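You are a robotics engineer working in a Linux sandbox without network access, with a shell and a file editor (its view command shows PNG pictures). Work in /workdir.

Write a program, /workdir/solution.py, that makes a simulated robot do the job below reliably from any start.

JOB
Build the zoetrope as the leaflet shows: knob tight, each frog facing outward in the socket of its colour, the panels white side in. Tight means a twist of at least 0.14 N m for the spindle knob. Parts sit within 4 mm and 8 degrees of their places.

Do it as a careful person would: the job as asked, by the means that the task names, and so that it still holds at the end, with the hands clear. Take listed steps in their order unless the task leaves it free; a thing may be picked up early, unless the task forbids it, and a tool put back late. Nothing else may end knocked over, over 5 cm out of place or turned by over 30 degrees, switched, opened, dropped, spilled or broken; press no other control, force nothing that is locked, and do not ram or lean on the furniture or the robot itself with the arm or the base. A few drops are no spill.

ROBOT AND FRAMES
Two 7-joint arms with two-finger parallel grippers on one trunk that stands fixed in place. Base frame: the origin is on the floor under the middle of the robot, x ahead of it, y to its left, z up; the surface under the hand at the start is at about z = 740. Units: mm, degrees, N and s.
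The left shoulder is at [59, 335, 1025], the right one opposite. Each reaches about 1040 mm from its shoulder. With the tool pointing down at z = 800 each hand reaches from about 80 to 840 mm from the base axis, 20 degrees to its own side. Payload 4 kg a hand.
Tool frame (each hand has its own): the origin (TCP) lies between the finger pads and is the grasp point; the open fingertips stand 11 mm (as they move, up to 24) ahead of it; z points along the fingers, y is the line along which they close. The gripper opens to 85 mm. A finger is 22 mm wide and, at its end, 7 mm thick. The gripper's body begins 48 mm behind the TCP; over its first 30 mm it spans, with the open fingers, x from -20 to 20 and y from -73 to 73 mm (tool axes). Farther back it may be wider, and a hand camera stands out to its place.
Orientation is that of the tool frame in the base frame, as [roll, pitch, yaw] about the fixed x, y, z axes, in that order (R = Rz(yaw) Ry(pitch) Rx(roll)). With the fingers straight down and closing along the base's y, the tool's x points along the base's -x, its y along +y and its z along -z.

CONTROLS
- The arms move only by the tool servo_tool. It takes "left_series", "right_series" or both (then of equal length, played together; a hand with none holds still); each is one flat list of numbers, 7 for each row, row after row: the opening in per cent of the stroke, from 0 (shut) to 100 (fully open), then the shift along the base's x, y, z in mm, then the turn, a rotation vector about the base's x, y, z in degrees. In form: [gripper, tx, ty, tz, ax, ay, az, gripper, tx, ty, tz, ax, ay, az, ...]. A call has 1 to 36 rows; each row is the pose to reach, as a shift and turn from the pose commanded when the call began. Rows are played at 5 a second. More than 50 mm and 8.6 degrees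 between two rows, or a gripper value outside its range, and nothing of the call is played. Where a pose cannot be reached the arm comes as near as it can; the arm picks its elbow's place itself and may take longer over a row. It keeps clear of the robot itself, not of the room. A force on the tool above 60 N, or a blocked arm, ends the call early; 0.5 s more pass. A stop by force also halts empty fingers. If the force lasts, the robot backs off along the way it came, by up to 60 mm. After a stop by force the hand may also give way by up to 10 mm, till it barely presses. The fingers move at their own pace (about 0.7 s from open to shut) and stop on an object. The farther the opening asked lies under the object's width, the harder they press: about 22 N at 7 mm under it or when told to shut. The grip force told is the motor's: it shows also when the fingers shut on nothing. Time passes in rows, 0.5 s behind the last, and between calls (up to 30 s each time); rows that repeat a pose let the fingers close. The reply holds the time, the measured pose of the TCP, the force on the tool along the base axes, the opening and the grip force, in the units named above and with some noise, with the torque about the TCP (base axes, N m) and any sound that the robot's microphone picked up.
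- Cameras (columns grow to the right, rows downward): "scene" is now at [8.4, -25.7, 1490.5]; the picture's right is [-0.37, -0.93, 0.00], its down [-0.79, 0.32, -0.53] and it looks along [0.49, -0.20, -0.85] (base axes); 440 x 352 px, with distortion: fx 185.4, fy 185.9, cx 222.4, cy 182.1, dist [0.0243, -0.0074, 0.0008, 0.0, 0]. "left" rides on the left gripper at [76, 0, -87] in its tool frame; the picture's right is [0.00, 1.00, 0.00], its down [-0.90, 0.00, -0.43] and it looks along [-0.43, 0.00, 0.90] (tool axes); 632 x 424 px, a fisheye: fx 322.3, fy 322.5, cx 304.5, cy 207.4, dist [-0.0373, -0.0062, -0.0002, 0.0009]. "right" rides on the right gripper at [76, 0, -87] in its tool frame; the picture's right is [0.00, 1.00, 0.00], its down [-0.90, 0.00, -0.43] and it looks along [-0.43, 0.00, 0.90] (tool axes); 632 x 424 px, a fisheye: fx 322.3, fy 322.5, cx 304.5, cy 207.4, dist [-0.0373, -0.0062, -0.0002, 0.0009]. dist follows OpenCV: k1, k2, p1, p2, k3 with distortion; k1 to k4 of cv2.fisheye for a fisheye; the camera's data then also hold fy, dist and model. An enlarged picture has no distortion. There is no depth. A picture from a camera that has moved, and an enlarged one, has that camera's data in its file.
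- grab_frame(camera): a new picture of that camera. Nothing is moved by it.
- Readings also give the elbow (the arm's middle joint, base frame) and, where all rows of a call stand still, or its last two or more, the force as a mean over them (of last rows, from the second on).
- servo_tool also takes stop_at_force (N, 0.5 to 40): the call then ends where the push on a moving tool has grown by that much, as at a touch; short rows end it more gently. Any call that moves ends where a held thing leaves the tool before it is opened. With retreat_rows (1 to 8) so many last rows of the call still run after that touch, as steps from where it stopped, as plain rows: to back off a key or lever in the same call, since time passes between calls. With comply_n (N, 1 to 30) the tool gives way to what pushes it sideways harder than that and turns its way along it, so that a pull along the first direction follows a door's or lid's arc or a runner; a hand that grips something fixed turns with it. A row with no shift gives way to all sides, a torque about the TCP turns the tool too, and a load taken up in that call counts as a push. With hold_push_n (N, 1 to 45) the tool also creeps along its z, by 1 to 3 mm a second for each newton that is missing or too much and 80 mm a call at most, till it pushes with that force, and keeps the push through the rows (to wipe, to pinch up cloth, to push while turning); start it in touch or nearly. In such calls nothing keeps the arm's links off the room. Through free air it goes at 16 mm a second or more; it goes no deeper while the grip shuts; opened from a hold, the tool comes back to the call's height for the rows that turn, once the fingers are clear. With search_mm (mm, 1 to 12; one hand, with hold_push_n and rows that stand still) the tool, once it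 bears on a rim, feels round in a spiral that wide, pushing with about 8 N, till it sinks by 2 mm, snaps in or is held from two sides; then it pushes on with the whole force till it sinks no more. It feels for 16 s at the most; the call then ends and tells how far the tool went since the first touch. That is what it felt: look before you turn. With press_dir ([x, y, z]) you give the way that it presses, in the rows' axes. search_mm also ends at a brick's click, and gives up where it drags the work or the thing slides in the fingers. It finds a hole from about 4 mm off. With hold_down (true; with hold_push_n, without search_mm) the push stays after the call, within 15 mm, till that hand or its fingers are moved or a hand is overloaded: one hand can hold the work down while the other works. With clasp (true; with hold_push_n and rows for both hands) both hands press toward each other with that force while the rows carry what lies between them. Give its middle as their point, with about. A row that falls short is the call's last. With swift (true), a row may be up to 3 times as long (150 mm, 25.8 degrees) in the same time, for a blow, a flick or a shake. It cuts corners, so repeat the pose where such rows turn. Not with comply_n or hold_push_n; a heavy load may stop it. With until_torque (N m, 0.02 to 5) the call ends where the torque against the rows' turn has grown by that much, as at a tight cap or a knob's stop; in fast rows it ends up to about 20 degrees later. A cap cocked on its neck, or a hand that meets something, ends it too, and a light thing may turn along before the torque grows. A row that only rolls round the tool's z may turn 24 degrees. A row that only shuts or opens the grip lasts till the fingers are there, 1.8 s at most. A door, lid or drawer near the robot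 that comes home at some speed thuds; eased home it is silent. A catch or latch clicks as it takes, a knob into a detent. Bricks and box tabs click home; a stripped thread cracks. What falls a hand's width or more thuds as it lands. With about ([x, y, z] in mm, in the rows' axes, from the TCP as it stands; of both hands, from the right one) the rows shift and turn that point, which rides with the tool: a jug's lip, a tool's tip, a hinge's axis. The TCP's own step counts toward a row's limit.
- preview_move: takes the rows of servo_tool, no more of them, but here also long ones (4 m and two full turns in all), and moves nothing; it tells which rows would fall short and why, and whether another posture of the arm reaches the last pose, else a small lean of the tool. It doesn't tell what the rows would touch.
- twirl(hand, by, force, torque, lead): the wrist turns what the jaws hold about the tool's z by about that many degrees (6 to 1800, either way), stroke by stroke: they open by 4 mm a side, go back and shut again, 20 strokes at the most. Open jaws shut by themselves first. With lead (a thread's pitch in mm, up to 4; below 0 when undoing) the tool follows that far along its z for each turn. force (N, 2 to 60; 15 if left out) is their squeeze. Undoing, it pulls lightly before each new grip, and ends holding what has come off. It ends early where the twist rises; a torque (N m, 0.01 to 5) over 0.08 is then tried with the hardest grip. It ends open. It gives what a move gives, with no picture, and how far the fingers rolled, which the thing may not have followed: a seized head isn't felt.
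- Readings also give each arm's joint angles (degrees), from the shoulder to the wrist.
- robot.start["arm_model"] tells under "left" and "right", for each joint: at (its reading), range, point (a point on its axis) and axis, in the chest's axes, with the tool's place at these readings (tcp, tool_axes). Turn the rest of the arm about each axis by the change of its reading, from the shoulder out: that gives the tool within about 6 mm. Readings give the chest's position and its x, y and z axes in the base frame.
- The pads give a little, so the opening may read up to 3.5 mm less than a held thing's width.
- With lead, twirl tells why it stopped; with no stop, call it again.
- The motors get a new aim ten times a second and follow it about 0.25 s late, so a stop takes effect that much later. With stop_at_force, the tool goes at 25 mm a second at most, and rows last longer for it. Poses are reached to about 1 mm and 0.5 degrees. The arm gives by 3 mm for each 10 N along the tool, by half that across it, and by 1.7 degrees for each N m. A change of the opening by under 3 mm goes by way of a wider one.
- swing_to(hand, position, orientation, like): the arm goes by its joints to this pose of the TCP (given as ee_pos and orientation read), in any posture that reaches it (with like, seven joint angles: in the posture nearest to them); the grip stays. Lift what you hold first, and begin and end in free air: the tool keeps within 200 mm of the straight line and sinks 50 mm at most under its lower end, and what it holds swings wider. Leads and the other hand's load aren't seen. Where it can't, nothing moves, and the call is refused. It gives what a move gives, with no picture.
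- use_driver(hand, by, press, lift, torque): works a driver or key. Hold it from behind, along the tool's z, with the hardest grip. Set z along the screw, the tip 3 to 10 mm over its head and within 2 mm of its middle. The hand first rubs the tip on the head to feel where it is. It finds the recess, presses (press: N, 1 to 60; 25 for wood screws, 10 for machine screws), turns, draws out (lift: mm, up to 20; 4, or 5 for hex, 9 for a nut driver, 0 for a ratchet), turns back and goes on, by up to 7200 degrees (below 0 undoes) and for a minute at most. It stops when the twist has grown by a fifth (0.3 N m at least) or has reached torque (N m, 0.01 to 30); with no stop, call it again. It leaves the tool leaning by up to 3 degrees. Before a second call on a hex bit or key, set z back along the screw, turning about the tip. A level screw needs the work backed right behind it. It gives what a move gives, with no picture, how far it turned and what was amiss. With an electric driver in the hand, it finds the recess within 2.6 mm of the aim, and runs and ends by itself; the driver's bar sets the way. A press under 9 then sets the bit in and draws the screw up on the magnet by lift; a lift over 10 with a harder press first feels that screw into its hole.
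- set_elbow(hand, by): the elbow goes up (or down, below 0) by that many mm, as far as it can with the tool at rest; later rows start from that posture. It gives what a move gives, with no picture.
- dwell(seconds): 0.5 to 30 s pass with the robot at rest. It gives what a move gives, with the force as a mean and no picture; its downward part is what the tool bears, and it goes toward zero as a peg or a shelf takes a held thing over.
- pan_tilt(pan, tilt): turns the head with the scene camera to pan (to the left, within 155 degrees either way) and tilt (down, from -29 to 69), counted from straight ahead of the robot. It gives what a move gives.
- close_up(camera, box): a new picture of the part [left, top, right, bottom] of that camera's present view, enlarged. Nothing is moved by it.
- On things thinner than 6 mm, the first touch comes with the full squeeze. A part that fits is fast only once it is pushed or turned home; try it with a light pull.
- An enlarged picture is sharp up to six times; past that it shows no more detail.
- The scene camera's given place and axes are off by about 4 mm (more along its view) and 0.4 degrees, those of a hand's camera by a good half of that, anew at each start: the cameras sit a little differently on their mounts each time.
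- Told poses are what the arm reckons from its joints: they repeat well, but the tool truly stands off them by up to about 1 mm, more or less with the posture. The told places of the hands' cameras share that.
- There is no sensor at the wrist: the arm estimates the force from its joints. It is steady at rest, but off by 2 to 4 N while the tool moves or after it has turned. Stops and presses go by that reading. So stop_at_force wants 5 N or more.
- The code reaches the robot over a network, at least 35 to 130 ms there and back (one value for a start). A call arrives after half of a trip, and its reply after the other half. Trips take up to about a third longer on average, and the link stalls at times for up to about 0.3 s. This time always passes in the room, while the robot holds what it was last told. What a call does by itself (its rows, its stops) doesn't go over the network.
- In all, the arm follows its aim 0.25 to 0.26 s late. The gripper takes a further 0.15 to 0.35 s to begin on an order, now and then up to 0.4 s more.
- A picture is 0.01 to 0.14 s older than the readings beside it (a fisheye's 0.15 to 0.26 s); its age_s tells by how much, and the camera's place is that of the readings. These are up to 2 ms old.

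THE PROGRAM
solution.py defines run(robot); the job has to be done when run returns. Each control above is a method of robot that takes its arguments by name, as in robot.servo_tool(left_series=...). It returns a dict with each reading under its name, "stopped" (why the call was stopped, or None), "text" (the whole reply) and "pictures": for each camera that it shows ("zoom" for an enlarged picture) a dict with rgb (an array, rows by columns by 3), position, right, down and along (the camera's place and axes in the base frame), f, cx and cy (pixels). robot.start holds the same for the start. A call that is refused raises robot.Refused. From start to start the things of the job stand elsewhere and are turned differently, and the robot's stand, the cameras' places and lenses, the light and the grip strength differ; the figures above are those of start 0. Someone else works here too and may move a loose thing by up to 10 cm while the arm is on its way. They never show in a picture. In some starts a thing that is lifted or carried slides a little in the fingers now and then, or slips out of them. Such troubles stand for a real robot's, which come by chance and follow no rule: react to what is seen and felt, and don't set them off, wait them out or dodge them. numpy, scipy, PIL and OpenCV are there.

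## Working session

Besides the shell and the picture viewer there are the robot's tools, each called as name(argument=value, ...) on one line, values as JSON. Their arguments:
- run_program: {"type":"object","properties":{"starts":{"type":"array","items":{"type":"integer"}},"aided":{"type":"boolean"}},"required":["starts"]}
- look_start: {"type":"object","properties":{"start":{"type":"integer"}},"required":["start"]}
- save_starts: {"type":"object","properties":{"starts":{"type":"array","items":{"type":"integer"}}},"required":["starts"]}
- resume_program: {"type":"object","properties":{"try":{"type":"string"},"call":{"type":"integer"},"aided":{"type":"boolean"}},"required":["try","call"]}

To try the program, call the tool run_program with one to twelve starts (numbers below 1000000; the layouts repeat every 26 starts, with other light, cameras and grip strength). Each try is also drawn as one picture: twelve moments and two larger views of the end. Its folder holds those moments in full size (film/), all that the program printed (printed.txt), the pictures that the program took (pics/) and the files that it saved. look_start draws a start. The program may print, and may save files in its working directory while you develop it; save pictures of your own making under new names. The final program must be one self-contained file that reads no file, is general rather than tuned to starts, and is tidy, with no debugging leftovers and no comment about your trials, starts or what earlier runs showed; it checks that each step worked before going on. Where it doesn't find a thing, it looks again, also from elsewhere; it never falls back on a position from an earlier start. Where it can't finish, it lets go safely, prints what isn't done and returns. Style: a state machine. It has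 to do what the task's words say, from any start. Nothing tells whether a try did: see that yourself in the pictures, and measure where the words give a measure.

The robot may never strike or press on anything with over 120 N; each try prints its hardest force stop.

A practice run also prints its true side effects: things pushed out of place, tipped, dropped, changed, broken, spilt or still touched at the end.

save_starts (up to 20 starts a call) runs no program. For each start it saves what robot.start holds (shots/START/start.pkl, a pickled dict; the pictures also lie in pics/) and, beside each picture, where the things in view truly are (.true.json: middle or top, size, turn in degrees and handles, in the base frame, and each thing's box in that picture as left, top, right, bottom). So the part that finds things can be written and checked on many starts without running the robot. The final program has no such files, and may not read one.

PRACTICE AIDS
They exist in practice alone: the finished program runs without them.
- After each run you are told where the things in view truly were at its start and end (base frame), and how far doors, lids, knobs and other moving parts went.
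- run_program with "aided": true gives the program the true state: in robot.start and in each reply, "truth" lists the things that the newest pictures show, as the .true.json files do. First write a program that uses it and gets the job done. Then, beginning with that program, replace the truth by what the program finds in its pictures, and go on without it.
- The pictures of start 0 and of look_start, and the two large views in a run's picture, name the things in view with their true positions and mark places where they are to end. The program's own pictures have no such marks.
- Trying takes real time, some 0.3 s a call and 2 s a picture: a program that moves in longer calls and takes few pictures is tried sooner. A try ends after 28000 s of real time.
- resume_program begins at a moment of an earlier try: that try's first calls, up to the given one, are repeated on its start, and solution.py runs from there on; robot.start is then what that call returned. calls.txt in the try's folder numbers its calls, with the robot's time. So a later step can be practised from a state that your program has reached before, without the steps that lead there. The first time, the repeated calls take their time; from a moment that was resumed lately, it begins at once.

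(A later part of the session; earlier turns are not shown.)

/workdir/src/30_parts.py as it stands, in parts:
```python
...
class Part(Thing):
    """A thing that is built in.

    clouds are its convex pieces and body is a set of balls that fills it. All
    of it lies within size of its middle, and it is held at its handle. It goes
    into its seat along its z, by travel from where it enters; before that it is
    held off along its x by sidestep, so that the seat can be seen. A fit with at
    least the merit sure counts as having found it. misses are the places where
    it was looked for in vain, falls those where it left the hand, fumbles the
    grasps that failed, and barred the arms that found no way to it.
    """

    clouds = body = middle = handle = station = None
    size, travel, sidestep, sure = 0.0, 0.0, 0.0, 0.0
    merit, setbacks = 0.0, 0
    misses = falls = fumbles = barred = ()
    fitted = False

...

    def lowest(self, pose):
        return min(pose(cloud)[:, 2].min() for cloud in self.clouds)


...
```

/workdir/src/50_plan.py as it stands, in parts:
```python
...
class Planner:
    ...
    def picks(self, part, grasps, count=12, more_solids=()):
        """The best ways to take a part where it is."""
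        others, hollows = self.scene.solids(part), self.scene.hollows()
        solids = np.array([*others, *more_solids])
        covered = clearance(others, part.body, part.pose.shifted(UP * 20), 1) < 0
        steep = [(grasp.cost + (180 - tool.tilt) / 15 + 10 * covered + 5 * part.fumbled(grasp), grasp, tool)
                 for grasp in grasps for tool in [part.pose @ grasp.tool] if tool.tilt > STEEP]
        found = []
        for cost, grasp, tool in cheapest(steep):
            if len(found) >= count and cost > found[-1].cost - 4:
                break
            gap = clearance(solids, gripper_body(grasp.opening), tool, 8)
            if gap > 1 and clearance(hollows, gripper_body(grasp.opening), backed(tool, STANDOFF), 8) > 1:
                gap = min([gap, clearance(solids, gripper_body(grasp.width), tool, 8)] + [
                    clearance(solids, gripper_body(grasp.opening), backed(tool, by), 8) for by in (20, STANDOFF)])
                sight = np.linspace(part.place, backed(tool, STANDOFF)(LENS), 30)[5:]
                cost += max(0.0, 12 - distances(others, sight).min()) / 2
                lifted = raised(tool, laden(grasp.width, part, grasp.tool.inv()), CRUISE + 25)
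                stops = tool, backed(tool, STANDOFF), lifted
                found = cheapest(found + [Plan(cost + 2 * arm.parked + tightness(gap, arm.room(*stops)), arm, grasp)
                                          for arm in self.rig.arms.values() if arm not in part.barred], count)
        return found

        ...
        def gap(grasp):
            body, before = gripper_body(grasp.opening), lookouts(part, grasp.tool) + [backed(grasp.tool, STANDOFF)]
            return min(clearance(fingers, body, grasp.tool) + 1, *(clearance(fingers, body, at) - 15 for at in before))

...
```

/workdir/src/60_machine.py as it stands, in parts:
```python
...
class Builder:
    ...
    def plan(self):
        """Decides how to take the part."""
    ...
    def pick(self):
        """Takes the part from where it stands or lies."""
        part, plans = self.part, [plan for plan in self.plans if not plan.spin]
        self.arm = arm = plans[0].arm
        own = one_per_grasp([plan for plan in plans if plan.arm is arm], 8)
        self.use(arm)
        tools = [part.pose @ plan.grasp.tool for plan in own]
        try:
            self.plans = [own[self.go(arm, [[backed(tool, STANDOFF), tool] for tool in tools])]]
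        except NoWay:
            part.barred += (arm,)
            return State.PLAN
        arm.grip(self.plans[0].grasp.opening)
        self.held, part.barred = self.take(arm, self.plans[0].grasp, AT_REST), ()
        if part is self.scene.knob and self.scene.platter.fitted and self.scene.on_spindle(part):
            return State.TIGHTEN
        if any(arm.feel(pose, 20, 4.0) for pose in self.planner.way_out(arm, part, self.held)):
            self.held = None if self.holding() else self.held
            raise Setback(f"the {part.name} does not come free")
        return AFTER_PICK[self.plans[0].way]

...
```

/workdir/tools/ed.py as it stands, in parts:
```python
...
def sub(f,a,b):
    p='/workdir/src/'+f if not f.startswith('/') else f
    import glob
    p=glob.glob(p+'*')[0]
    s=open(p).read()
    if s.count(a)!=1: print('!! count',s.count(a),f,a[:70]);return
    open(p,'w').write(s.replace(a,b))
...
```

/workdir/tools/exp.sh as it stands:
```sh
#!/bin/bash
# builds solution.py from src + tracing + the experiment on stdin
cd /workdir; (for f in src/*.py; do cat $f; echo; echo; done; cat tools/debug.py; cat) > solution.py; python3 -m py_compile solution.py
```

```bash
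cd /workdir; cat tools/debug.py; cat tools/replay.py; cat tools/rerun.py; cat tools/res.sh; cat /tmp/idx.py; ls runs | tail -20
```

```text
# ---- development-only tracing, left out of the final build
import time as _time, pickle as _pickle, os as _os, traceback as _tb, builtins as _bi
np.set_printoptions(precision=1,suppress=True,linewidth=200)
_LOG=None;MISREADINGS=()
def _log(*a):
    if _LOG: _bi.print(*a,file=_LOG,flush=True)
    else: _bi.print(*a)
def print(*a): _log('!!',*a)
def _pp(p): return 'None' if p is None else '[%.1f %.1f %.1f] y%.1f t%.1f'%(*p.p,p.yaw,p.tilt)
class _Trace:
    def __init__(s,robot):
        s._r=robot;s.start=dict(robot.start);s.Refused=robot.Refused;s.n=0;s.t0=_time.time();s.rec=[];s.t=0
        if 'arm_model' not in s.start: s.start['arm_model']=_ARM
        s.start.setdefault('pictures',{});s.start.pop('truth',None)
        s.rec.append(('start',{},s.strip(s.start)))
    def strip(s,r): return {**r,'pictures':{c:{k:v for k,v in p.items() if k!='rgb'} for c,p in r.get('pictures',{}).items()}}
    def __getattr__(s,name):
        f=getattr(s._r,name)
        def g(**k):
            s.n+=1
            try: r=f(**k)
            except s.Refused as e:
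                s.rec.append((name,k,str(e)));_log(f"  #{s.n} {name} REFUSED {e}");raise
            x=s.strip(r)
            if name not in('close_up','grab_frame'): x.pop('truth',None)
            s.rec.append((name,k,x));r.pop('truth',None);s.t=r.get('time',s.t)
            if name in('close_up','grab_frame'): _log(f"  #{s.n} pic {k.get('camera')}");return r
            if name=='dwell': return r
            if name=='preview_move':
                if 'short' in r['text']: _log(f"  #{s.n} preview {r['text'][:200]}")
                return r
            h=k.get('hand') or ('left' if 'left_series' in k else 'right')
            ex={a:(b[:90] if isinstance(b,str) else b) for a,b in r.items() if not a.startswith(('left_','right_','chest','head','stopped in')) and 'joints allow' not in a and a not in('text','truth','pictures','time') and b is not None}
            op={a:b for a,b in k.items() if not a.endswith('series') and a not in('hand','position','like','orientation','press_dir')}
            _log(f"  #{s.n} t{r['time']} {name[:5]} {h[0]} {r[h+'_ee_pos']} {r[h+'_orientation']} F{r[h+'_contact_force']} T{r[h+'_torque'][2]} w{r[h+'_grip_width']} q{[int(v) for v in r[h+'_joint angles']]} {op or ''} {ex or ''}".replace(', ',','))
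            return r
        return g
def _spy(name):
    f=globals()[name]
    def g(*a,**k):
        r=f(*a,**k)
        if name=='refit':
            pose,fr=a[1:3];axes=fr.R;_log('    refit m%.2f d%s r%s'%(r.merit,((r.pose@pose.inv())(fr.p)-fr.p)@axes,turn_vector(r.pose.R@pose.R.T)@axes),'tip',(r.pose.p-pose.p)@axes)
        else: _log('    %s m%.2f %s'%(name,r.merit,_pp(r.pose)))
        return r
    globals()[name]=g
for _n in('refit','mount_error'): _spy(_n)
def _P(p): return None if p is None else (p.R.tolist(),p.p.tolist())
def _U(p): return None if p is None else Pose(*p)
def _snap(b):
    plain=lambda o:{k:(v.item() if isinstance(v,np.generic) else v) for k,v in vars(o).items() if isinstance(v,(int,float,bool,np.generic,type(None))) and k not in('pose','part','held')}
    return dict(things={t.name:(_P(t.pose),plain(t)) for t in b.scene.things},me=plain(b),part=b.part and b.part.name,arm=b.arm.side,held=_P(b.held),
      plans=[(float(p.cost),p.arm.side,(_P(p.grasp.tool),)+tuple(float(v) for v in p.grasp[1:]),p.station,float(p.spin),p.way.name) for p in b.plans[:12]],
      cams={c.name:_P(c.error) for c in [b.rig.head]+[a.camera for a in b.arms]},open={a.side:float(a.opening) for a in b.arms},
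      casts={c.name:c.cast.tolist() for c in [b.rig.head]+[a.camera for a in b.arms]},racked={p.name:_P(p.rack_pose) for p in b.scene.panels})
def _restore(b,s):
    for t in b.scene.things:
        p,d=s['things'][t.name];t.pose=_U(p);vars(t).update(d)
        if t.name==s['part']: b.part=t
    vars(b).update(s['me']);b.arm=b.rig.arms[s['arm']];b.held=_U(s['held'])
    b.plans=[Plan(c,b.rig.arms[a],Grasp(_U(g[0]),*(g[1:]+(4.5,)*(len(g)==4)+(0.,))[:5]),Way[d] if isinstance(d,str) else Way.DIRECT,st,sp) for c,a,g,st,sp,d in s['plans']]
    for c in [b.rig.head]+[a.camera for a in b.arms]: c.error=_U(s['cams'][c.name])
    for a in b.arms: a.opening=s['open'][a.side]
    for c in [b.rig.head]+[a.camera for a in b.arms]: c.cast=np.array(s.get('casts',{}).get(c.name,(1.11,1,.87)))
    for p,sl in zip(b.scene.panels,Rack.SLOTS): p.rack_pose=b.scene.rack.pose and b.scene.rack.pose@sl
class _Builder(Builder):
    snaps=[];events=[];stop=None
    def step(b,state):
        tr=b.rig.robot;b.snaps.append((state.name,tr.n,_snap(b)))
        _log(f"== {len(b.snaps)-1} {state.name} {b.part.name if b.part else ''} {b.arm.side} t{tr.t} w{_time.time()-tr.t0:.0f}",_pp(b.part.pose)+' m%.2f'%b.part.merit if b.part else '',
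             'c%.1f st%s spin%s'%(b.plans[0].cost,b.plans[0].station,b.plans[0].spin) if b.plans and state.name in('PICK','SPIN','INSERT') else '')
        if b.stop and b.stop(state): return State.DONE
        try: n=super().step(state)
        except Exception: _log(_tb.format_exc());b.events.append('CRASH '+state.name);return State.DONE
        if n is State.RECOVER: b.events.append(state.name[:4].lower()+':'+(b.part.name.replace(' frog','').replace('anel ','') if b.part else ''))
        if tr.t>_TMAX: b.events.append('TIMEOUT');return State.DONE
        return n
    def look_at_platter(b,arm):
        o=b.scene.platter.pose;super().look_at_platter(arm);n=b.scene.platter.pose;_log('    platter',_pp(n),'d',n.p-o.p,'%.1f'%wrap(n.yaw-o.yaw))
    def measure_foot(b,arm):
        r=super().measure_foot(arm);_log('    foot',_pp(b.scene.foot.pose));return r
    def twist(b,arm):
        r=super().twist(arm);_log('    twist %.2f grip %s'%(r,max(x[2].get(arm.side+'_finger_force',0) for x in b.rig.robot.rec[-30:] if isinstance(x[2],dict))));return r
_TMAX=2400;_RESUME=None;_STOP=None
def run(robot):
    global _LOG
    _LOG=open('trace.txt','w');tr=_Trace(robot);b=_Builder(tr)
    if _STOP: b.stop=lambda st:_STOP(b,st)
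    try:
        if _RESUME:
            _restore(b,_RESUME[2]);st=State[_RESUME[0]]
            while st is not State.DONE: st=b.step(st)
        else: b.run()
    finally: _pickle.dump(dict(rec=tr.rec,snaps=b.snaps,events=b.events),open('rec.pkl','wb'))
    _bi.print(sum(p.fitted for p in b.scene.parts),'fitted',' '.join(b.events)[:300])
_ARM={'left': {'at': [-7.93, 28.61, -38.62, 84.0, 18.15, 73.77, 147.64], 'range': [[-175.0, 175.0], [-126.0, 126.0], [-175.0, 175.0], [2.0, 145.0], [-175.0, 175.0], [-117.0, 117.0], [-175.0, 175.0]], 'point': [[60.0, 330.0, -128.4], [59.3, 335.3, 0.0], [158.2, 355.5, 184.7], [255.2, 364.0, 371.3], [421.4, 251.5, 314.8], [507.2, 196.9, 285.1], [507.0, 196.9, 117.6]], 'axis': [[0.0, 0.0, -1.0], [-0.138, 0.9904, 0.0], [0.4743, 0.0661, 0.8779], [0.4349, 0.8494, -0.2989], [0.8108, -0.5138, -0.2804], [0.5353, 0.8447, 0.0001], [-0.0007, 0.0006, -1.0]], 'slides': [False, False, False, False, False, False, False], 'tcp': [506.9, 197.0, -24.4], 'tool_axes': [[-1.0, 0.0, 0.0007], [0.0, 1.0, 0.0006], [-0.0007, 0.0006, -1.0]]}, 'right': {'at': [-25.84, 32.58, -65.46, 83.33, 29.63, 82.77, 140.15], 'range': [[-175.0, 175.0], [-126.0, 126.0], [-175.0, 175.0], [2.0, 145.0], [-175.0, 175.0], [-117.0, 117.0], [-175.0, 175.0]], 'point': [[60.0, -330.0, -128.4], [57.7, -334.8, 0.0], [156.9, -390.0, 177.3], [255.6, -434.8, 357.7], [411.3, -298.1, 334.9], [492.1, -230.7, 321.7], [492.2, -230.5, 154.2]], 'axis': [[0.0, 0.0, 1.0], [0.4358, 0.9, 0.0], [-0.4847, 0.2347, -0.8426], [-0.5088, 0.7079, 0.4899], [-0.7629, -0.6344, 0.1243], [-0.6395, 0.7688, -0.0009], [-0.0018, -0.0004, 1.0]], 'slides': [False, False, False, False, False, False, False], 'tcp': [492.5, -230.5, 12.2], 'tool_axes': [[-1.0, 0.0017, -0.0018], [0.0017, 1.0, 0.0004], [0.0018, 0.0004, -1.0]]}}
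"""replay.py RUN START SNAP : reruns one state offline on the recorded replies"""
from lib import *
import lib
exec(compile(open('/workdir/tools/debug.py').read(),'debug','exec'),lib.__dict__)
from lib import *
from lib import _restore,_snap,_pp,_Builder
Arm.follow_real=Arm.follow
def _follow(a,rows,again=True):
    r=a.rig.robot
    while r.n+1<len(r.rec) and r.rec[r.n+1][0] in("servo_tool","preview_move") and "stop_at_force" not in r.rec[r.n+1][1]:
        r.n+=1
        if r.rec[r.n][0]=="servo_tool": a.rig.reading.update(r.rec[r.n][2])
Arm.follow=_follow;Arm.can_follow=lambda *a:True
def _grip(a,o): a.opening=min(o,STROKE);_follow(a,[])
Arm.grip=_grip
class End(Exception): pass
class Rep:
    class Refused(Exception): pass
    def __init__(s,run,start):
        s.key=(run,start);s.dir='/workdir/runs/%03d_start%d'%(run,start);D=pickle.load(open(s.dir+'/rec.pkl','rb'));s.rec,s.snaps,s.events=D['rec'],D['snaps'],D['events'];s.n=0;s.start=s.full(0);s.t=0;s.t0=0;s.views=[]
    def full(s,n):
        r=dict(s.rec[n][2]);r['pictures']={c:{**p,'rgb':np.array(Image.open('%s/pics/%03d_%s.png'%(s.dir,s.picno(n),c)).convert('RGB'))} for c,p in r['pictures'].items() if n==0 or s.rec[n][0] in('close_up','grab_frame')};return r
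    def picno(s,n):
        if n==0: return 0
        if not hasattr(s,'map'):
            s.map={}
            for c in('zoom','left','right','scene'):
                fs=sorted(int(os.path.basename(f).split('_')[0]) for f in glob.glob(s.dir+'/pics/*_%s.png'%c));fs=[f for f in fs if f]
                s.map.update(zip([i for i,x in enumerate(s.rec) if i and isinstance(x[2],dict) and c in x[2]['pictures']],fs))
        return s.map[n]
    def __getattr__(s,name):
        if name.startswith('_') or name=='map': raise AttributeError
        def g(**k):
            if name=='swing_to' and s.rec[s.n+1][0]!=name: return {}
            if name=='preview_move' and (s.n+1>=len(s.rec) or s.rec[s.n+1][0]!=name): return dict(text='ok')
            while s.n+1<len(s.rec) and s.rec[s.n+1][0]!=name and s.rec[s.n+1][0]=='preview_move': s.n+=1
            if s.n+1>=len(s.rec) or s.rec[s.n+1][0]!=name: raise End(name)
            s.n+=1
            if isinstance(s.rec[s.n][2],str): raise s.Refused(s.rec[s.n][2])
            return s.full(s.n)
        return g
    def at(s,k):
        s.n=0;b=Builder(s);name,n,sn=s.snaps[k];_restore(b,sn);s.n=n
        if 'casts' not in sn:
            for a in b.arms: a.camera.cast=pickle.load(open('/tmp/cast.pkl','rb')).get(s.key+(a.side,),a.camera.cast)
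        for x in s.rec[1:n+1]:
            if x[0] not in('close_up','grab_frame','preview_move') and isinstance(x[2],dict): b.rig.reading.update(x[2])
        h=[i for i in range(1,n+1) if s.rec[i][0]=='grab_frame' and s.rec[i][1]['camera']=='scene']
        if h: b.rig.head.lens=View(s.full(h[-1])['pictures']['scene'])
        s.views=[]
        for c in [b.rig.head]+[a.camera for a in b.arms]:
            def z(p,c=c): v=Camera.zoom(c,p);s.views.append(v);return v
            c.zoom=z
        return b,State[name]
    def step(s,k):
        b,st=s.at(k)
        try: r=b.step(st)
        except End as e: r='end at '+str(e)
        return b,r
def overlay(v,things,r=.8):
    im=v.rgb.copy()
    if v.blind is not None: im[cv2.morphologyEx(v.blind,cv2.MORPH_GRADIENT,np.ones((2,2),np.uint8))>0]=(255,0,255)
    for t in things:
        if t.pose:
            e=t.pose(t.edges(t.pose,v)[:,0]);draw(v,e[v.shows(v.project(e))],im,r=r)
    return im
from builtins import print
if __name__=='__main__':
    R=Rep(int(sys.argv[1]),int(sys.argv[2]));ims=[];lb=[]
    for k in sys.argv[3:]:
        b,r=R.step(int(k));print(k,R.snaps[int(k)][0],'->',r,_pp(b.part.pose) if b.part else '')
        for v in R.views[-6:]: ims.append(overlay(v,[b.part,b.scene.platter] if b.part else b.scene.things));lb.append(k+' '+R.snaps[int(k)][0])
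    if ims: sheet('a',ims,3,.8,lb)
"""rerun.py RUN STARTS(comma) STATES(comma) PARTREGEX : replays states offline and prints old and new merits"""
from replay import *
from replay import _pp
import re,lib,io
from multiprocessing import Pool
run=int(sys.argv[1])
def one(start):
    R=Rep(run,start);out=[];old=re.split(r'(?m)^== ',open(R.dir+'/trace.txt').read())[1:]
    for k,(name,n,sn) in enumerate(R.snaps[:-1]):
        if name in sys.argv[3].split(',') and re.search(sys.argv[4],sn['part'] or ''):
            lib._LOG=io.StringIO();b,r=R.step(k);t=lib._LOG.getvalue();f=lambda t:' '.join(re.findall(r'refit m(\S+)',t))
            nx=R.snaps[k+1][2]['things'].get(sn['part'])
            out.append('%d/%d %s %s | %s -> %s'%(start,k,name[:4],(sn['part'] or '').replace(' frog',''),f(old[k]),f(t) if not os.environ.get('D') else ' '.join(re.findall(r'refit (.*) tip',t)))+(' | m%.2f -> %.2f %s'%(nx[1].get('merit',0),b.part.merit,_pp(b.part.pose)) if name=='LOCATE' else ''))
    return out
for o in Pool(2).imap(one,map(int,sys.argv[2].split(','))): print('\n'.join(o))
#!/bin/bash
# res.sh RUN START SNAP [seconds] : debug build that resumes at a snapshot and stops when that part is fitted
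cd /workdir/tools; python3 - "$@" <<'P' | ./exp.sh
import pickle,sys
D=pickle.load(open('/workdir/runs/%03d_start%d/rec.pkl'%(int(sys.argv[1]),int(sys.argv[2])),'rb'));s=D['snaps'][int(sys.argv[3])]
t=max(x[2].get('time',0) for x in D['rec'][:s[1]+1] if isinstance(x[2],dict))
print('_RESUME=%r'%(s,));print('_TMAX=%d'%(t+int((sys.argv+[400])[4])))
print('_STOP=lambda b,st:any(p.fitted for p in b.scene.parts if p.name==%r)'%s[2]['part'])
print('call',s[1],s[0],s[2]['part'],t,file=sys.stderr)
P
import sys
d='/workdir/runs/%03d_start%d/'%(int(sys.argv[1]),int(sys.argv[2]))
import glob,os,json
n=0
P=sorted((int(os.path.basename(f).split('_')[0]),f) for f in glob.glob(d+'pics/*zoom.json'))
for l in open(d+'calls.txt'):
    a=l.split()
    if a[3] in('close_up',):
        if float(sys.argv[3])<float(a[1])<float(sys.argv[4]):
            j=json.load(open(P[n][1]))
            print(P[n][0],a[0],a[1],[round(x) for x in j.get('position',[])],[round(x,2) for x in j.get('along',[])])
        n+=1
print(n,len(P))
033_start157
033_start158
033_start159
033_start160
033_start161
034_start150
035_start150
036_start162
036_start163
036_start164
036_start165
036_start166
036_start167
036_start168
036_start169
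036_start170
036_start171
036_start172
036_start176
037_start176
```

```bash
cd /workdir; cat src/45*.py
```

```text
# --------------------------------------------------------------------------
# What is known of the table
# --------------------------------------------------------------------------

class Scene:
    """All things on the table, with the poses at which they were last seen."""

    def __init__(self):
        self.foot, self.rack, self.leaflet, self.board = Foot(), Rack(), Leaflet(), Board()
        self.platter, self.knob = Platter(), Knob()
        self.frogs = [Frog(station) for station in range(8)]
        self.panels = [Panel(number) for number in range(8)]
        self.stages = [[self.platter], [self.knob], self.frogs, self.panels]
        self.parts = sum(self.stages, [])
        self.things = [self.foot, self.rack, self.leaflet, self.board] + self.parts

    def solids(self, *left_out):
        return np.concatenate([solid((100, 1500), (-1500, 1500), (TABLE - 100, TABLE))] + [
            moved(thing.pose, thing.solids) for thing in self.things if thing.pose and thing not in left_out])

    def hollows(self):
        """The spaces under the leaflet and under the mounted platter, out of which nothing can rise straight up."""
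        roofs = [self.leaflet, self.platter] if self.platter.fitted else [self.leaflet]
        return np.concatenate([moved(roof.pose, roof.HOLLOW) for roof in roofs])

    def ground(self, point, *left_out):
        """The height of the table, the board or the platter under a point."""
        heights = [TABLE]
        for thing, top in ((self.rack, BOARD), (self.board, BOARD), (self.platter, Platter.FLOOR)):
            if thing.pose and thing not in left_out:
                inside = distances(thing.solids[:1], thing.pose.inv()([point]) * (1, 1, 0) + UP)[0, 0] < 0
                heights += [thing.pose.p[2] + top] * int(inside)
        return max(heights)

    def from_edge(self, point):
        """How far a point is inside the table's edges; the rack stands in its near left corner."""
        x, y, _ = point - self.rack.pose.p
        return min(x + 205, 490 - x, y + 995, 205 - y)

    def on_table(self, point):
        return self.from_edge(point) > -20

    def work_area(self):
        """Spots on the table from the rack to the platter's board."""
        spots = self.rack.pose(block(range(-120, 160, 20), range(-900, -60, 20), [0]))
        return spots[spots[:, 1] > self.board.pose.p[1] - 60]

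    def small_loose_parts(self):
        return [part for part in self.frogs + [self.knob] if not part.fitted]

    # Seats.

    def stations(self, part):
        """The places on the platter at which a part may go."""
        if isinstance(part, Panel):
            return sorted(set(range(8)) - {panel.station for panel in self.panels if panel.fitted})
        return [part.station]

    def seat(self, part, station):
        """The pose of a part when it is home. The round parts keep their turn."""
        if part is self.platter:
            return Pose.upright(self.foot.pose(UP * Foot.COLLAR), part.pose.yaw)
        if part is self.knob:
            return Pose.upright(self.platter.pose(UP * (Platter.HUB + 1)), part.pose.yaw)
        return self.platter.pose @ (Platter.SLOTS if isinstance(part, Panel) else Platter.SOCKETS)[station]

    def is_home(self, part, station):
        seat = self.seat(part, station)
        off = part.place - seat(part.middle)
        return norm(off * (1, 1, 0.85 if off[2] > 0 else 0.3)) < 3.3 and part.pose.gap(seat)[1] < 7

    def near_platter(self, part):
        return self.platter.fitted and norm((part.place - self.platter.place)[:2]) < Platter.RADIUS + 10

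    def on_spindle(self, part):
        return norm((part.pose.p - self.foot.pose.p)[:2]) < 4 and part.stands

    def place_platter(self, pose):
        """Takes note of the platter's pose on the spindle, and so of the foot's and of all that is built in."""
        self.platter.pose = pose
        self.foot.pose = Pose(p=pose.p - UP * Foot.COLLAR)
        for part in self.parts[1:]:
            if part.fitted:
                part.pose = self.seat(part, part.station)

    # Seeing.

    @staticmethod
    def spot_fixture(view, thing, xs, ys, yaws):
        pose, merit = find_fixture(view, thing, xs, ys, yaws)
        if merit < 0.25:
            raise Setback(f"the {thing.name} was not found")
        thing.pose = pose

    def fill_rack(self):
        for panel, slot in zip(self.panels, Rack.SLOTS):
            panel.pose = panel.rack_pose = self.rack.pose @ slot

    def spot_board(self, view):
        """The platter's board is of the same wood as the rack's."""
        wood = wood_like(view, self.rack.pose(block(range(-140, 141, 10), (-140, -205), [BOARD])),
                         [self.foot.pose(arc(130, 0, 60)[:, 0])])
        view = copy.copy(view)
        view.blind = 1 - cv2.dilate(cv2.morphologyEx(wood.astype(np.uint8), cv2.MORPH_OPEN, disc(15)), disc(15))
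        x, y, _ = self.platter.pose.p
        self.board.pose, _ = find_fixture(view, self.board, (x - 160, x + 160), (y - 150, y + 150), range(-10, 11, 2))

    def lookalikes(self, part):
        """The convex bodies, in the base frame, that have the colour of a frog or of the knob."""
        known = [(self.platter, socket(Platter.SOCKET))
                 for socket, colour in zip(Platter.SOCKETS, COLOURS) if colour in part.tints]
        if "brass" in part.tints:
            known += [(self.foot, Foot.COLLAR_CLOUD)] * (not self.platter.fitted)
            for other in (self.knob, self.frogs[COLOURS.index("yellow")]):
                if other is not part and other.merit > other.sure:
                    known += [(other, cloud) for cloud in other.clouds]
        return [thing.pose(cloud) for thing, cloud in known if thing.pose]

    def sightings(self, views, frog, point):
        return [Sighting(view, frog, point, self.lookalikes(frog)) for view in views]

    def unobstructed(self, views, part, pose):
        """The views, blind where a panel or a part that is built in stands before a part at this pose."""
        below_platter = pose(part.middle)[2] < TABLE + Foot.COLLAR
        others = [other for other in self.parts[0 if below_platter else 1:]
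                  if other is not part and other.pose and (other.fitted or isinstance(other, Panel))]
        spots, clear = pose(part.body[::1 + len(part.body) // 20, :3]), []
        for view in views:
            sight = np.concatenate([spots + far * unit(view.pose.p - spots) for far in range(12, 200, 4)])
            clear.append(view.without([other.pose(cloud) for other in others for cloud in other.clouds
                                       if distances(moved(other.pose, other.solids[:2]), sight).min() < 3]))
        return clear

    def patches(self, view, part):
        """Places in a view that have the colour of a frog or the knob and are nothing else that is known."""
        blind = view.without(self.lookalikes(part) + [self.leaflet.pose(Leaflet.CLOUD)]).blind
        return [blob.place for blob in blobs(view, coloured(view, *part.tints) * (1 - blind), TABLE + 28, 60, 4.0)
                if blob.area < 2500 and self.on_table(blob.place)]

    def stray_panel(self, views, panel):
        """Looks in two views for a panel that rests on something and is none of the other panels."""
        solids, others = self.solids(panel), [other for other in self.panels if other.pose and other is not panel]
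        unexplained = [view.without([other.pose(other.clouds[0]) for other in others]) for view in views]

        def likeness(pose, error):
            in_slot = 6 * (abs(pose.R[2, 2]) > 0.9)
            rests = -5 - in_slot - error < clearance(solids, panel.body, pose) < 6 + error
            return panel_likeness(unexplained, pose) if rests and self.on_table(pose(panel.middle)) else 0.0

        rough = [right_way_up(views, pose) for pose in panel_poses(views) if pose(panel.middle)[2] > TABLE - 20]
        rough = sorted((Fit(pose, likeness(pose, 16)) for pose in rough), key=lambda fit: -fit.merit)
        starts = distinct(filter(None, [panel.pose] + [pose for pose, merit in rough if merit > 0.5]), 12, 4, 6)
        fits = [find_panel(self.unobstructed(views, panel, pose), panel, pose) for pose in starts]
        return best_fit(self.weighed(panel, Fit(pose, merit * likeness(pose, 4) ** 2)) for pose, merit in fits)

    def spot(self, view, part, within=np.inf):
        """Looks in one view for the platter, or for a frog or the knob within so much of where it was seen."""
        if part is self.platter:
            rough = find_platter(view, TABLE + BOARD)
            return rough if rough.merit > 0.35 else NOTHING
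        if isinstance(part, Panel):
            return NOTHING
        places = [place for place in self.patches(view, part) if not part.pose or norm(place - part.place) < within]
        return best_fit(self.weighed(part, find_knob([view], part, place, self.ground(place)) if part is self.knob
                                     else find_frog(self.sightings([view], part, place), self.ground(place)))
                        for place in places[:4])

    @staticmethod
    def weighed(part, fit):
        """A fit with less merit for each time that the part was looked for there in vain."""
        misses = sum(norm((fit.pose(part.middle) - place)[:2]) < 35 for place in part.misses if fit.pose)
        return fit._replace(merit=fit.merit - 0.1 * misses)

    def foot_has_moved(self, view):
        """Whether a view shows the foot at another place; takes note of it."""
        x, y, _ = self.foot.pose.p
        pose, merit = find_fixture(view, self.foot, (x - 120, x + 120), (y - 120, y + 120), [0])
        collar = view.project(pose(arc(15, Foot.COLLAR, 20)[:, 0]))
        brass = np.mean(view.sample(collar, coloured(view, *Knob.tints)) * view.shows(collar))
        has_moved = merit > 0.35 and brass > 0.6 and pose.gap(self.foot.pose)[0] > 8
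        if has_moved:
            self.foot.pose = pose
        return has_moved

    def refresh(self, view, *left_out):
        """Takes note of the foot, the loose frogs and the knob, if a view shows them better or elsewhere."""
        if not self.platter.fitted:
            self.foot_has_moved(view)
        for part in self.small_loose_parts():
            known = part.pose and part.merit > part.sure
            pose, merit = NOTHING if part in left_out else self.spot(view, part, 140 if known else np.inf)
            needed = np.clip(part.merit if part.pose else 0.0, 0.65 * part.sure, part.sure)
            if merit > needed and view.shows(view.project(pose(part.body[:, :3]))).all():
                if not known or merit > part.merit - 0.08 or norm(pose(part.middle) - part.place) > 30:
                    part.pose, part.merit = pose, merit

    def remeasure(self, views, part, pose, axes, how):
        """Measures a part that is near a pose; how tells in what ways it may be off, along and about these axes.

        If it does not fit well that way, it is taken to be askew, provided that this fits clearly better.
        """
        views, place = self.unobstructed(views, part, pose), pose(part.middle)
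        if isinstance(part, Frog):
            sightings = self.sightings(views, part, place)
            refine = functools.partial(refine_frog, sightings, reaches=(5, 3, 2), strictness=0.35)
        elif isinstance(part, Panel):
            refine = functools.partial(refine_panel, views, part, reaches=(3, 1.5, 0.8))
        elif part is self.knob:
            refine = functools.partial(fit_pose, knob_views(views, place), part.edges, reaches=(4, 3, 2, 1, 0.8))
        else:
            refine = functools.partial(fit_pose, views, part.edges, reaches=(3, 1.5, 0.8))
        frame = Pose(axes, pose(part.handle))
        fit = refit(refine, pose, frame, how)
        askew = refit(refine, pose, frame, ASKEW) if fit.merit < part.sure + 0.1 and how is not MEASURED else NOTHING
        return askew if askew.merit > max(fit.merit + 0.15, part.sure) else fit

    def measure_offered(self, views, part, tool):
        """The pose of a part in the fingers of this tool, from two views."""
        fit = self.remeasure(views, part, part.pose, views[0].pose.R, OFFERED)
        if isinstance(part, Frog) and fit.merit < 0.85:
            fit = best_fit([fit, find_frog(self.sightings(views, part, part.place))])
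        if isinstance(part, Panel) and fit.merit < 0.7:
            fit = best_fit([fit, panel_in_fingers(views, part, part.pose, tool)])
        return Fit(right_way_up(views, fit.pose), fit.merit) if isinstance(part, Panel) else fit

    def measure(self, views, part):
        """The pose of a loose part from two views of the place where it was spotted."""
        clear = self.unobstructed(views, part, part.pose)
        if isinstance(part, Frog):
            fit = find_frog(self.sightings(clear, part, part.pose(part.middle * 0.8)))
        elif part is self.knob:
            fit = find_knob(clear, part, part.place)
        elif part is self.platter:
            fit = best_fit(find_platter(views[0], TABLE + height) for height in range(0, 80, 11))
            if fit.pose:
                leaning = lean_platter(views, fit.pose)
                fit = best_fit(self.remeasure(views, part, start, np.eye(3), LOOSE)
                               for start in (Pose.upright(leaning.p, leaning.yaw), leaning))
        else:
            start = white_side_first(views, part.pose)
            fit = self.remeasure(views, part, start, np.eye(3), OFFERED) if part.stands else NOTHING
            if fit.merit < 0.7:
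                fit = best_fit([fit, self.stray_panel(views, part)])
        return self.grounded(views, part, *fit) if fit.pose else fit

    def grounded(self, views, part, pose, merit):
        """Shifts a pose that is about on the ground along the line of sight onto it, and doubts one in mid-air."""
        sight = pose(part.middle) - np.mean([view.pose.p for view in views], 0)
        drop = self.ground(pose(part.middle), part) - part.lowest(pose)
        if -4.5 < drop < 9:
            return Fit(pose.shifted(sight * drop / sight[2]), merit)
        return Fit(pose, merit * (1.0 if clearance(self.solids(part), part.body, pose) < 12 else 0.75))

    def check_seat(self, views, part, station, rival=NOTHING):
        """Looks whether a part is home at a station, rather than where a rival fit has it, and takes note of it."""
        seat = self.seat(part, station)
        start = white_side_first(views, seat) if isinstance(part, Panel) else seat
        pose, merit = self.remeasure(views, part, start, fingers_down(seat.yaw), SEATED)
        part.station, part.fitted = station, False
        elsewhere = rival.merit > merit + 0.1 and np.greater(rival.pose.gap(pose), (8, 12)).any()
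        if merit > 0.75 * part.sure and not elsewhere:
            part.pose = pose
            part.fitted = self.is_home(part, station)
        return part.fitted

    def measure_platter(self, views, screens):
        """Finds how the platter now stands on the spindle; screens are convex bodies in front of it."""
        platter = self.platter
        built = [part.pose(cloud) for part in self.parts[1:] if part.fitted for cloud in part.clouds]
        clear = [view.without(screens + built) for view in views]
        last = Pose.upright(platter.pose.p, platter.pose.yaw)
        refine = functools.partial(fit_pose, clear, platter.edges, reaches=(3, 1.5, 0.8))
        fit = refit(refine, last, Pose(p=last.p), ON_SPINDLE)
        if fit.merit < 0.75:
            near = block(range(-9, 10, 3), range(-9, 10, 3), [0])
            starts = [hunt(clear[:1], platter.lines[::2], near, np.arange(-22, 23, 1.5), last)[0],
                      find_platter(views[0], last.p[2], last.p).pose]
            fit = best_fit([fit] + [refit(refine, start, start, ON_SPINDLE) for start in starts if start])
        if fit.merit < 0.8 * platter.sure:
            raise Setback("the platter was not seen on the spindle")
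        self.place_platter(max((fit.pose @ station for station in STATIONS), key=lambda pose: (
            np.mean([socket_merit(view, pose) for view in views]) + 0.08 * (pose.gap(last)[1] < 22.5))))
```

```bash
cd /workdir/tools; cat > /tmp/e.py <<'E'
from ed import *
sub('60',"part.barred += (arm,)","part.barred += tuple(own)")
sub('50',"for arm in self.rig.arms.values() if arm not in part.barred], count)","for arm in self.rig.arms.values() if not part.bars(arm, grasp)], count)")
sub('30',"grasps that failed, and barred the arms that found no way to it.","grasps that failed, and barred the plans for which the arm found no way.")
sub('30','''    def lowest(self, pose):
''','''    def bars(self, arm, grasp):
        """Whether an arm has found no way to a grasp that is turned like this one, or to many others."""
        failed = [plan.grasp.tool for plan in self.barred if plan.arm is arm]
        return len(failed) >= 32 or any(grasp.tool.gap(tool)[1] < 10 for tool in failed)

    def lowest(self, pose):
''')
E
PYTHONPATH=$PYTHONPATH:. python3 /tmp/e.py; cat ed.py; cat ../runs/036_start176/printed.txt | head -40; cat ../runs/036_start168/printed.txt; ls ../runs/037_start176 ../runs/036_start168; cat ../runs/037_start176/printed.txt | head -30; head -c 1500 ../runs/036_start168/calls.txt
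```

```text
import sys
def sub(f,a,b):
    p='/workdir/src/'+f if not f.startswith('/') else f
    import glob
    p=glob.glob(p+'*')[0]
    s=open(p).read()
    if s.count(a)!=1: print('!! count',s.count(a),f,a[:70]);return
    open(p,'w').write(s.replace(a,b))
def between(f,a,b,new):
    import glob
    p=glob.glob('/workdir/src/'+f+'*')[0];s=open(p).read()
    assert s.count(a)==1,(s.count(a),a)
    i=s.index(a);j=s.index(b,i+1) if b else len(s)
    open(p,'w').write(s[:i]+new+s[j:])
make_room: there is no way to take the red frog
make_room: there is no way to take the red frog
make_room: there is no way to take the red frog
make_room: there is no way to take the red frog
make_room: there is no way to take the red frog
make_room: there is no way to take the red frog
locate: the pink frog is not where it was
make_room: there is no way to take the red frog
make_room: there is no way to take the red frog
make_room: there is no way to take the red frog
make_room: there is no way to take the red frog
make_room: there is no way to take the red frog
make_room: there is no way to take the red frog
Not done: red frog.
locate: the teal frog is not where it was
locate: the blue frog is not where it was
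insert: the panel 7 ended 7 mm above its seat
release: the panel 7 is not seen in its seat
locate: the panel 7 is not where it was
locate: the panel 7 is not where it was
drag: there is no way to take the panel 7
drag: there is no way to take the panel 7
locate: the panel 5 is not where it was
drag: there is no way to take the panel 7
drag: there is no way to take the panel 7
drag: there is no way to take the panel 7
drag: there is no way to take the panel 7
drag: there is no way to take the panel 7
drag: there is no way to take the panel 7
Not done: panel 7.
../runs/036_start168:
calls.txt
film
film.png
pics
printed.txt
solution.py

../runs/037_start176:
calls.txt
film
film.png
pics
printed.txt
solution.py
trace.txt
1 0.1 s grab_frame
2 6.4 s servo_tool
3 9.2 s swing_to
4 9.3 s grab_frame
5 9.6 s grab_frame
6 9.8 s grab_frame
7 15.8 s servo_tool
8 19.0 s servo_tool
9 22.0 s swing_to
10 22.1 s grab_frame
11 22.4 s grab_frame
12 23.6 s pan_tilt
13 23.7 s grab_frame
14 23.9 s close_up
15 26.7 s close_up
16 26.9 s close_up
17 27.0 s close_up
18 27.2 s close_up
19 27.3 s close_up
20 27.4 s close_up
21 27.6 s close_up
22 27.7 s close_up
23 33.5 s preview_move
24 37.7 s servo_tool
25 37.9 s close_up
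26 39.3 s servo_tool
27 39.4 s close_up
28 52.1 s servo_tool
29 52.4 s preview_move
30 55.4 s servo_tool
31 55.5 s close_up
32 57.0 s servo_tool
33 57.1 s close_up
34 66.2 s preview_move
35 68.5 s servo_tool
36 68.6 s close_up
37 70.2 s servo_tool
38 70.4 s close_up
39 73.9 s servo_tool
40 78.6 s servo_tool
41 80.6 s swing_to
42 80.8 s preview_move
43 84.9 s servo_tool
44 85.0 s close_up
45 86.5 s servo_tool
46 86.6 s close_up
47 92.3 s preview_move
48 95.2 s servo_tool
49 95.3 s close_up
50 96.8 s servo_tool
51 96.9 s close_up
52 101.2 s preview_move
53 106.6 s servo_tool
54 108.4 s servo_tool
55 108.6 s close_up
56 110.0 s servo_tool
57 112.2 s servo_tool
58 113.5 s servo_tool
59 115.7 s servo_tool
60 117.4 s servo_tool
61 117.5 s close_up
62 118.8 s preview_move
63 122.8 s servo_tool
64 122.9 s close_up
65 124.3 s servo_tool
66 124.4 s close_up
67 125.5 s servo_tool
68 126.5 s servo_tool
69 127.6 s servo_tool
70 133.8 s servo_tool
71 135.6 s servo_tool
72 138.3 s servo_tool
73 138.4 s close_up
74
```

```bash
cd /workdir; sed -n 1,60p src/40*.py; grep -n "def refine_panel" -A32 src/40*.py; grep -n "def panel_in_fingers" -A22 src/40*.py
```

```text
# --------------------------------------------------------------------------
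# Finding things in pictures
# --------------------------------------------------------------------------

NOTHING = Fit(None, 0.0)


def best_fit(fits):
    return max(fits, key=lambda fit: fit.merit, default=NOTHING)


def distinct(poses, count, distance, angle):
    """The first so many poses that differ from each other by this distance or this angle."""
    chosen = []
    for pose in poses:
        if all(np.greater(pose.gap(other), (distance, angle)).any() for other in chosen):
            chosen.append(pose)
        if len(chosen) == count:
            break
    return chosen


def mount_error(view, tool, width):
    """The hand camera's offset from its told place, from how it sees the open fingers."""
    view.pose = view.told
    edges = np.concatenate([finger_edges(side, width) for side in (-1, 1)])
    tip, inner = tip_ahead(width), width / 2
    outline = np.array([(11, 6.5, -6), (11, 6.5, -10), (9.7, 4.5, -1.65), (9.7, 2, -1.65), (4, 0, 0), (-2, 0, 0),
                        (-11, 0, -8), (-11, 0, -14), (-11, 0, -20)]) + (0, inner, tip)
    core = np.array([4.0, inner, tip - 18])
    shifts = block(*[np.arange(-7.5, 7.6, 0.75)] * 3)
    brightness = np.log(view.smooth.sum(2) + 30)
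    contrast = 0
    for side in (-1, 1):
        at = view.project(tool(outline * (1, side, 1) + shifts[:, None]))
        inward = 2.5 * unit(view.project(tool(core * (1, side, 1) + shifts[:, None])) - at)
        step = view.sample(at - inward, brightness) - view.sample(at + inward, brightness)
        contrast = contrast + np.minimum(abs(step), 0.4).sum(1)
    starts = distinct((tool @ Pose(p=shift) for shift in shifts[np.argsort(-contrast)]), 12, 2.0, 1.0)
    prior = (0.01, 0.01, 0.01, 0.6, 0.6, 0.6)
    seen, share = best_fit(fit_pose([view], lambda *_: edges, start, (1.2, 0.8, 0.6), prior) for start in starts)
    return Fit(view.told.inv() @ tool @ seen.inv() @ view.told, share)


def find_fixture(view, thing, xs, ys, yaws):
    """Where on the table, within these ranges, a thing that stands flat is."""
    pose = hunt([view], thing.lines, block(np.arange(*xs, 5.0), np.arange(*ys, 5.0), [TABLE]), yaws)[0]
    return fit_pose([view], thing.edges, pose, (5, 3, 1.5), LEVEL if len(yaws) > 1 else ROUND)


def wood_like(view, sample, others):
    """The mask of pixels whose tint is nearer to that at the sample points than to those at the others."""
    tint = cv2.GaussianBlur(view.tints, (0, 0), 2.0)
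    known = [np.median(view.sample(view.project(points), tint), 0) for points in [sample, *others]] + [(0, 0)]
    return np.argmin([np.linalg.norm(tint - value, axis=2) for value in known], 0) == 0


SOCKET_TOPS = np.array([socket(rectangle(8.3, 8.3, 11, 2, 2)[:, 0]) for socket in Platter.SOCKETS])


327:def refine_panel(views, panel, pose, reaches, prior=FREE, frame=None):
328-    """Fits a panel to the edges in the views. Where it is seen edge on, no other edge may cross it."""
329-    pose, merit = fit_pose(views, panel.edges, pose, reaches, prior, frame)
330-    for view in views:
331-        corners = panel.profile(pose.inv()(view.pose.p))
332-        if len(corners):
333-            start, end = view.project(pose(np.maximum(corners[[0, -1]], (-np.inf, -np.inf, panel.sunk(pose)))))
334-            pixels = np.linspace(start, end, 10 + int(min(norm(end - start), 999)))[4:-4]
335-            logs = np.log(view.sample(pixels[view.shows(pixels)]) + 25)
336-            merit -= min(0.3, np.maximum(np.linalg.norm(np.diff(logs, axis=0), axis=1) - 0.1, 0).sum() / 2)
337-    return Fit(pose, merit)
338-
339-
340-def corners(view):
341-    """Where two long straight edges meet in a view: the ray there, and a ray to a point on either edge."""
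342-    logs = np.clip(80 * np.log(view.smooth.mean(2) / 12 + 1), 0, 255).astype(np.uint8)
343-    lines = cv2.createLineSegmentDetector().detect(logs)[0]
344-    lines = np.zeros((0, 2, 2)) if lines is None else lines.reshape(-1, 2, 2).astype(float)
345-    scale, found = view.scale(view.pose(UP * 280)), []
346-    lines = [line for line in lines if norm(line[1] - line[0]) > 14 * scale and view.shows(line.mean(0)[None])[0]]
347-    ends = lines + [line[::-1] for line in lines]
348-    for (a, far_a), (b, far_b) in itertools.permutations(ends, 2):
349-        sides = np.array([unit(far_a - a), unit(far_b - b)]) if abs(a - b).max() < 16 * scale else np.zeros((2, 2))
350-        if np.linalg.det(sides) > 0.3:
351-            corner = a + sides[0] * np.linalg.solve(sides.T, b - a)[0]
352-            found.append(view.rays(np.array([corner, far_a, far_b])))
353-    return found
354-
355-
356-def panel_poses(views):
357-    """The poses that a panel could have at each right-angled corner that both views show."""
358-    eyes = np.array([view.pose.p for view in views])
359-    for rays in map(np.array, itertools.product(*map(corners, views))):
390:def panel_in_fingers(views, panel, pose, tool):
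391-    """A panel that a tool took at about this pose, however it has slid and turned between the fingers."""
392-    frame, near = Pose(tool.R @ turn(90 * EX), pose(panel.middle)), range(-36, 37, 4)
393-    coarse, inside = [view.around(frame.p, 110, 0.8) for view in views], frame.inv() @ pose
394-    starts = hunt(coarse, placed(inside, panel.lines), block(near, near, [0]), range(-90, 90, 4), frame)
395-    return likeliest_panel(views, (find_panel(views, panel, start @ inside) for start in distinct(starts, 8, 8, 6)))
396-
397-
398-Doubt = namedtuple("Doubt", "prior starts margin")
399-
400-
401-def doubt(prior, x=(0,), y=(0,), z=(0,), pitch=(0,), margin=0.03):
402-    """How a part may be off its expected pose.
403-
404-    prior tells how firmly it is held there. It is fitted from each offset in
405-    turn, and a farther one must be better by the margin.
406-    """
407-    starts = np.array(list(itertools.product(x, y, z, [0], pitch, [0])), float)
408-    return Doubt(prior, sorted(starts, key=norm), margin)
409-
410-
411-# In the axes of a tool that points down.
412-IN_HAND = doubt((2.5, 1.5, 0.4, 1.0, 0.3, 1.0), z=(0, 5, -5, 10, 15), pitch=range(-12, 13, 3))
```

```bash
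cd /workdir; sed -n 408,432p src/40*.py; python3 /tmp/idx.py 36 168 700 1100 | tail -75; cat tools/shw.py
```

```text
    return Doubt(prior, sorted(starts, key=norm), margin)


# In the axes of a tool that points down.
IN_HAND = doubt((2.5, 1.5, 0.4, 1.0, 0.3, 1.0), z=(0, 5, -5, 10, 15), pitch=range(-12, 13, 3))
BY_THE_HIPS = IN_HAND._replace(prior=(0.4, 1.5, 0.4, 1.0, 0.3, 1.0))
AT_REST = doubt((0.1, 0.1, 4.0, 2.0, 2.0, 0.3), x=(0, -2.5, 2.5), y=(0, -2.5, 2.5))
SEATED = doubt((1.5, 1.5, 0.3, 0.5, 0.5, 0.1), x=(0, -2.5, 2.5), z=(0, -5, -10, -15), margin=0.12)
MEASURED = doubt((1.5, 1.5, 1.5, 2.0, 2.0, 0.5))
ON_SPINDLE = doubt((0, 0, 1, 30, 30, 0), x=range(-4, 5, 2), y=range(-4, 5, 2))
LOOSE = doubt(FREE, x=(0, -2.5, 2.5), y=(0, -2.5, 2.5), z=(0, -5, 5))
OFFERED = doubt((0.3, 0.3, 0.3, 0.1, 0.1, 0.1), x=(0, -4, 4), y=(0, -4, 4))
ASKEW = Doubt((0.1,) * 6, sorted(np.random.default_rng(1).normal(0, (3, 1.5, 4, 5, 18, 3), (36, 6)), key=norm), 0.02)


def refit(refine, pose, frame, how):
    """The best that refine makes of a pose from the offsets of a doubt, in this frame; nearer ones are preferred."""
    best = Fit(pose, 0.0)
    for start in how.starts:
        there = frame.nudged(start)
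        fit = refine(there @ frame.inv() @ pose, prior=how.prior, frame=there)
        best = fit if fit.merit > best.merit + how.margin else best
        if best.merit > 0.92:
            break
    return best
366 329 720.0 [618, -178, 905] [-0.37, 0.21, -0.9]
369 332 724.2 [618, -178, 955] [-0.37, 0.21, -0.9]
370 333 725.2 [618, -178, 954] [-0.37, 0.21, -0.9]
374 336 729.1 [524, 44, 1028] [-0.38, 0.21, -0.9]
376 338 730.7 [565, 118, 1028] [-0.38, 0.21, -0.9]
380 342 737.6 [553, 2, 940] [-0.05, 0.43, -0.9]
388 350 749.6 [579, -94, 1001] [0.2, 0.38, -0.9]
389 351 750.0 [579, -94, 1000] [0.2, 0.38, -0.9]
391 353 752.5 [579, -94, 954] [0.21, 0.38, -0.9]
392 354 752.8 [579, -94, 954] [0.21, 0.38, -0.9]
397 359 761.0 [579, -95, 928] [0.21, 0.38, -0.9]
401 362 765.1 [578, -94, 978] [0.22, 0.38, -0.9]
402 363 766.4 [578, -94, 977] [0.21, 0.38, -0.9]
405 366 770.5 [694, 253, 1022] [-0.22, 0.37, -0.9]
407 368 772.1 [767, 295, 1022] [-0.23, 0.38, -0.9]
410 371 778.2 [577, -159, 993] [0.04, 0.43, -0.9]
417 378 792.3 [633, -142, 994] [-0.27, 0.33, -0.9]
421 382 797.9 [799, 239, 942] [-0.39, 0.2, -0.9]
430 390 811.6 [579, -93, 1001] [0.21, 0.38, -0.9]
431 391 812.1 [579, -93, 1001] [0.21, 0.38, -0.9]
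433 393 814.6 [580, -93, 956] [0.21, 0.37, -0.91]
434 394 815.1 [580, -93, 956] [0.21, 0.37, -0.9]
439 399 823.1 [580, -94, 930] [0.21, 0.38, -0.9]
442 402 827.3 [579, -94, 979] [0.21, 0.38, -0.9]
443 403 828.2 [579, -94, 979] [0.21, 0.38, -0.9]
446 406 832.9 [596, 441, 991] [0.21, 0.38, -0.9]
448 408 834.5 [523, 482, 991] [0.21, 0.38, -0.9]
452 412 839.0 [526, 430, 1022] [0.21, 0.37, -0.9]
454 414 840.6 [599, 389, 1022] [0.21, 0.38, -0.9]
458 418 847.0 [605, 347, 935] [-0.26, 0.35, -0.9]
467 426 861.6 [564, 13, 995] [-0.21, -0.37, -0.9]
468 427 862.2 [564, 13, 995] [-0.21, -0.37, -0.9]
470 429 866.4 [562, 11, 949] [-0.2, -0.37, -0.91]
471 430 866.9 [562, 11, 949] [-0.2, -0.37, -0.91]
476 435 877.0 [562, 10, 924] [-0.2, -0.38, -0.9]
479 438 881.4 [562, 11, 973] [-0.2, -0.38, -0.9]
480 439 882.6 [562, 11, 973] [-0.2, -0.38, -0.9]
485 444 895.7 [555, -116, 1082] [-0.31, 0.31, -0.9]
488 446 897.3 [613, -56, 1082] [-0.31, 0.31, -0.9]
492 450 908.9 [645, 310, 1037] [-0.3, -0.31, -0.9]
494 452 910.5 [728, 309, 1037] [-0.3, -0.3, -0.91]
498 456 915.5 [688, 384, 992] [-0.0, -0.42, -0.91]
506 464 928.4 [622, 58, 1040] [-0.42, -0.13, -0.9]
507 465 928.8 [622, 58, 1040] [-0.42, -0.13, -0.9]
509 467 931.4 [622, 58, 998] [-0.42, -0.13, -0.9]
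510 468 931.8 [622, 58, 998] [-0.42, -0.13, -0.9]
519 476 946.6 [641, -10, 1016] [-0.41, -0.12, -0.9]
520 477 947.5 [641, -10, 1016] [-0.41, -0.12, -0.9]
523 480 951.1 [606, 310, 1037] [-0.41, -0.12, -0.9]
525 482 952.7 [691, 310, 1036] [-0.41, -0.12, -0.9]
529 486 958.2 [649, 386, 991] [-0.0, -0.43, -0.9]
537 494 971.8 [508, 41, 1040] [-0.21, -0.38, -0.9]
538 495 972.4 [509, 41, 1040] [-0.21, -0.38, -0.9]
540 497 974.5 [509, 41, 998] [-0.2, -0.38, -0.9]
541 498 975.0 [509, 41, 998] [-0.2, -0.38, -0.9]
547 504 985.4 [527, 31, 973] [-0.2, -0.38, -0.9]
554 510 996.6 [517, 20, 992] [-0.11, -0.26, -0.96]
560 516 1005.8 [513, 14, 993] [-0.08, -0.22, -0.97]
566 522 1015.0 [511, 15, 994] [-0.07, -0.2, -0.98]
572 528 1024.5 [514, 14, 994] [-0.08, -0.21, -0.98]
577 533 1034.3 [672, 18, 1068] [-0.04, -0.03, -1.0]
578 534 1036.9 [672, 18, 1068] [-0.04, -0.03, -1.0]
580 536 1039.9 [702, -15, 1017] [-0.14, 0.16, -0.98]
581 537 1040.5 [702, -15, 1018] [-0.14, 0.16, -0.98]
590 545 1057.1 [678, -86, 1029] [-0.28, 0.26, -0.92]
591 546 1058.1 [678, -86, 1028] [-0.28, 0.26, -0.92]
595 550 1063.1 [622, -32, 1056] [-0.34, 0.26, -0.9]
597 552 1064.7 [670, 37, 1055] [-0.34, 0.26, -0.9]
598 553 1064.9 [669, 37, 1055] [-0.34, 0.26, -0.9]
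603 558 1084.9 [555, -114, 1083] [-0.3, 0.31, -0.9]
605 560 1086.5 [614, -55, 1083] [-0.31, 0.3, -0.9]
608 563 1096.7 [592, -64, 1062] [-0.3, 0.31, -0.9]
610 565 1098.3 [652, -5, 1062] [-0.31, 0.31, -0.9]
611 566 1098.5 [652, -5, 1062] [-0.31, 0.31, -0.9]
302 302
"""shw.py RUN START N... : sheet of raw zoom pictures"""
from lib import *
d='/workdir/runs/%03d_start%d/pics/'%(int(sys.argv[1]),int(sys.argv[2]))
ims=[np.array(Image.open(d+'%03d_zoom.png'%int(n)).convert('RGB')) for n in sys.argv[3:]]
sheet('a',ims,int(os.environ.get('C',4)),float(os.environ.get('S',.6)),sys.argv[3:])
```

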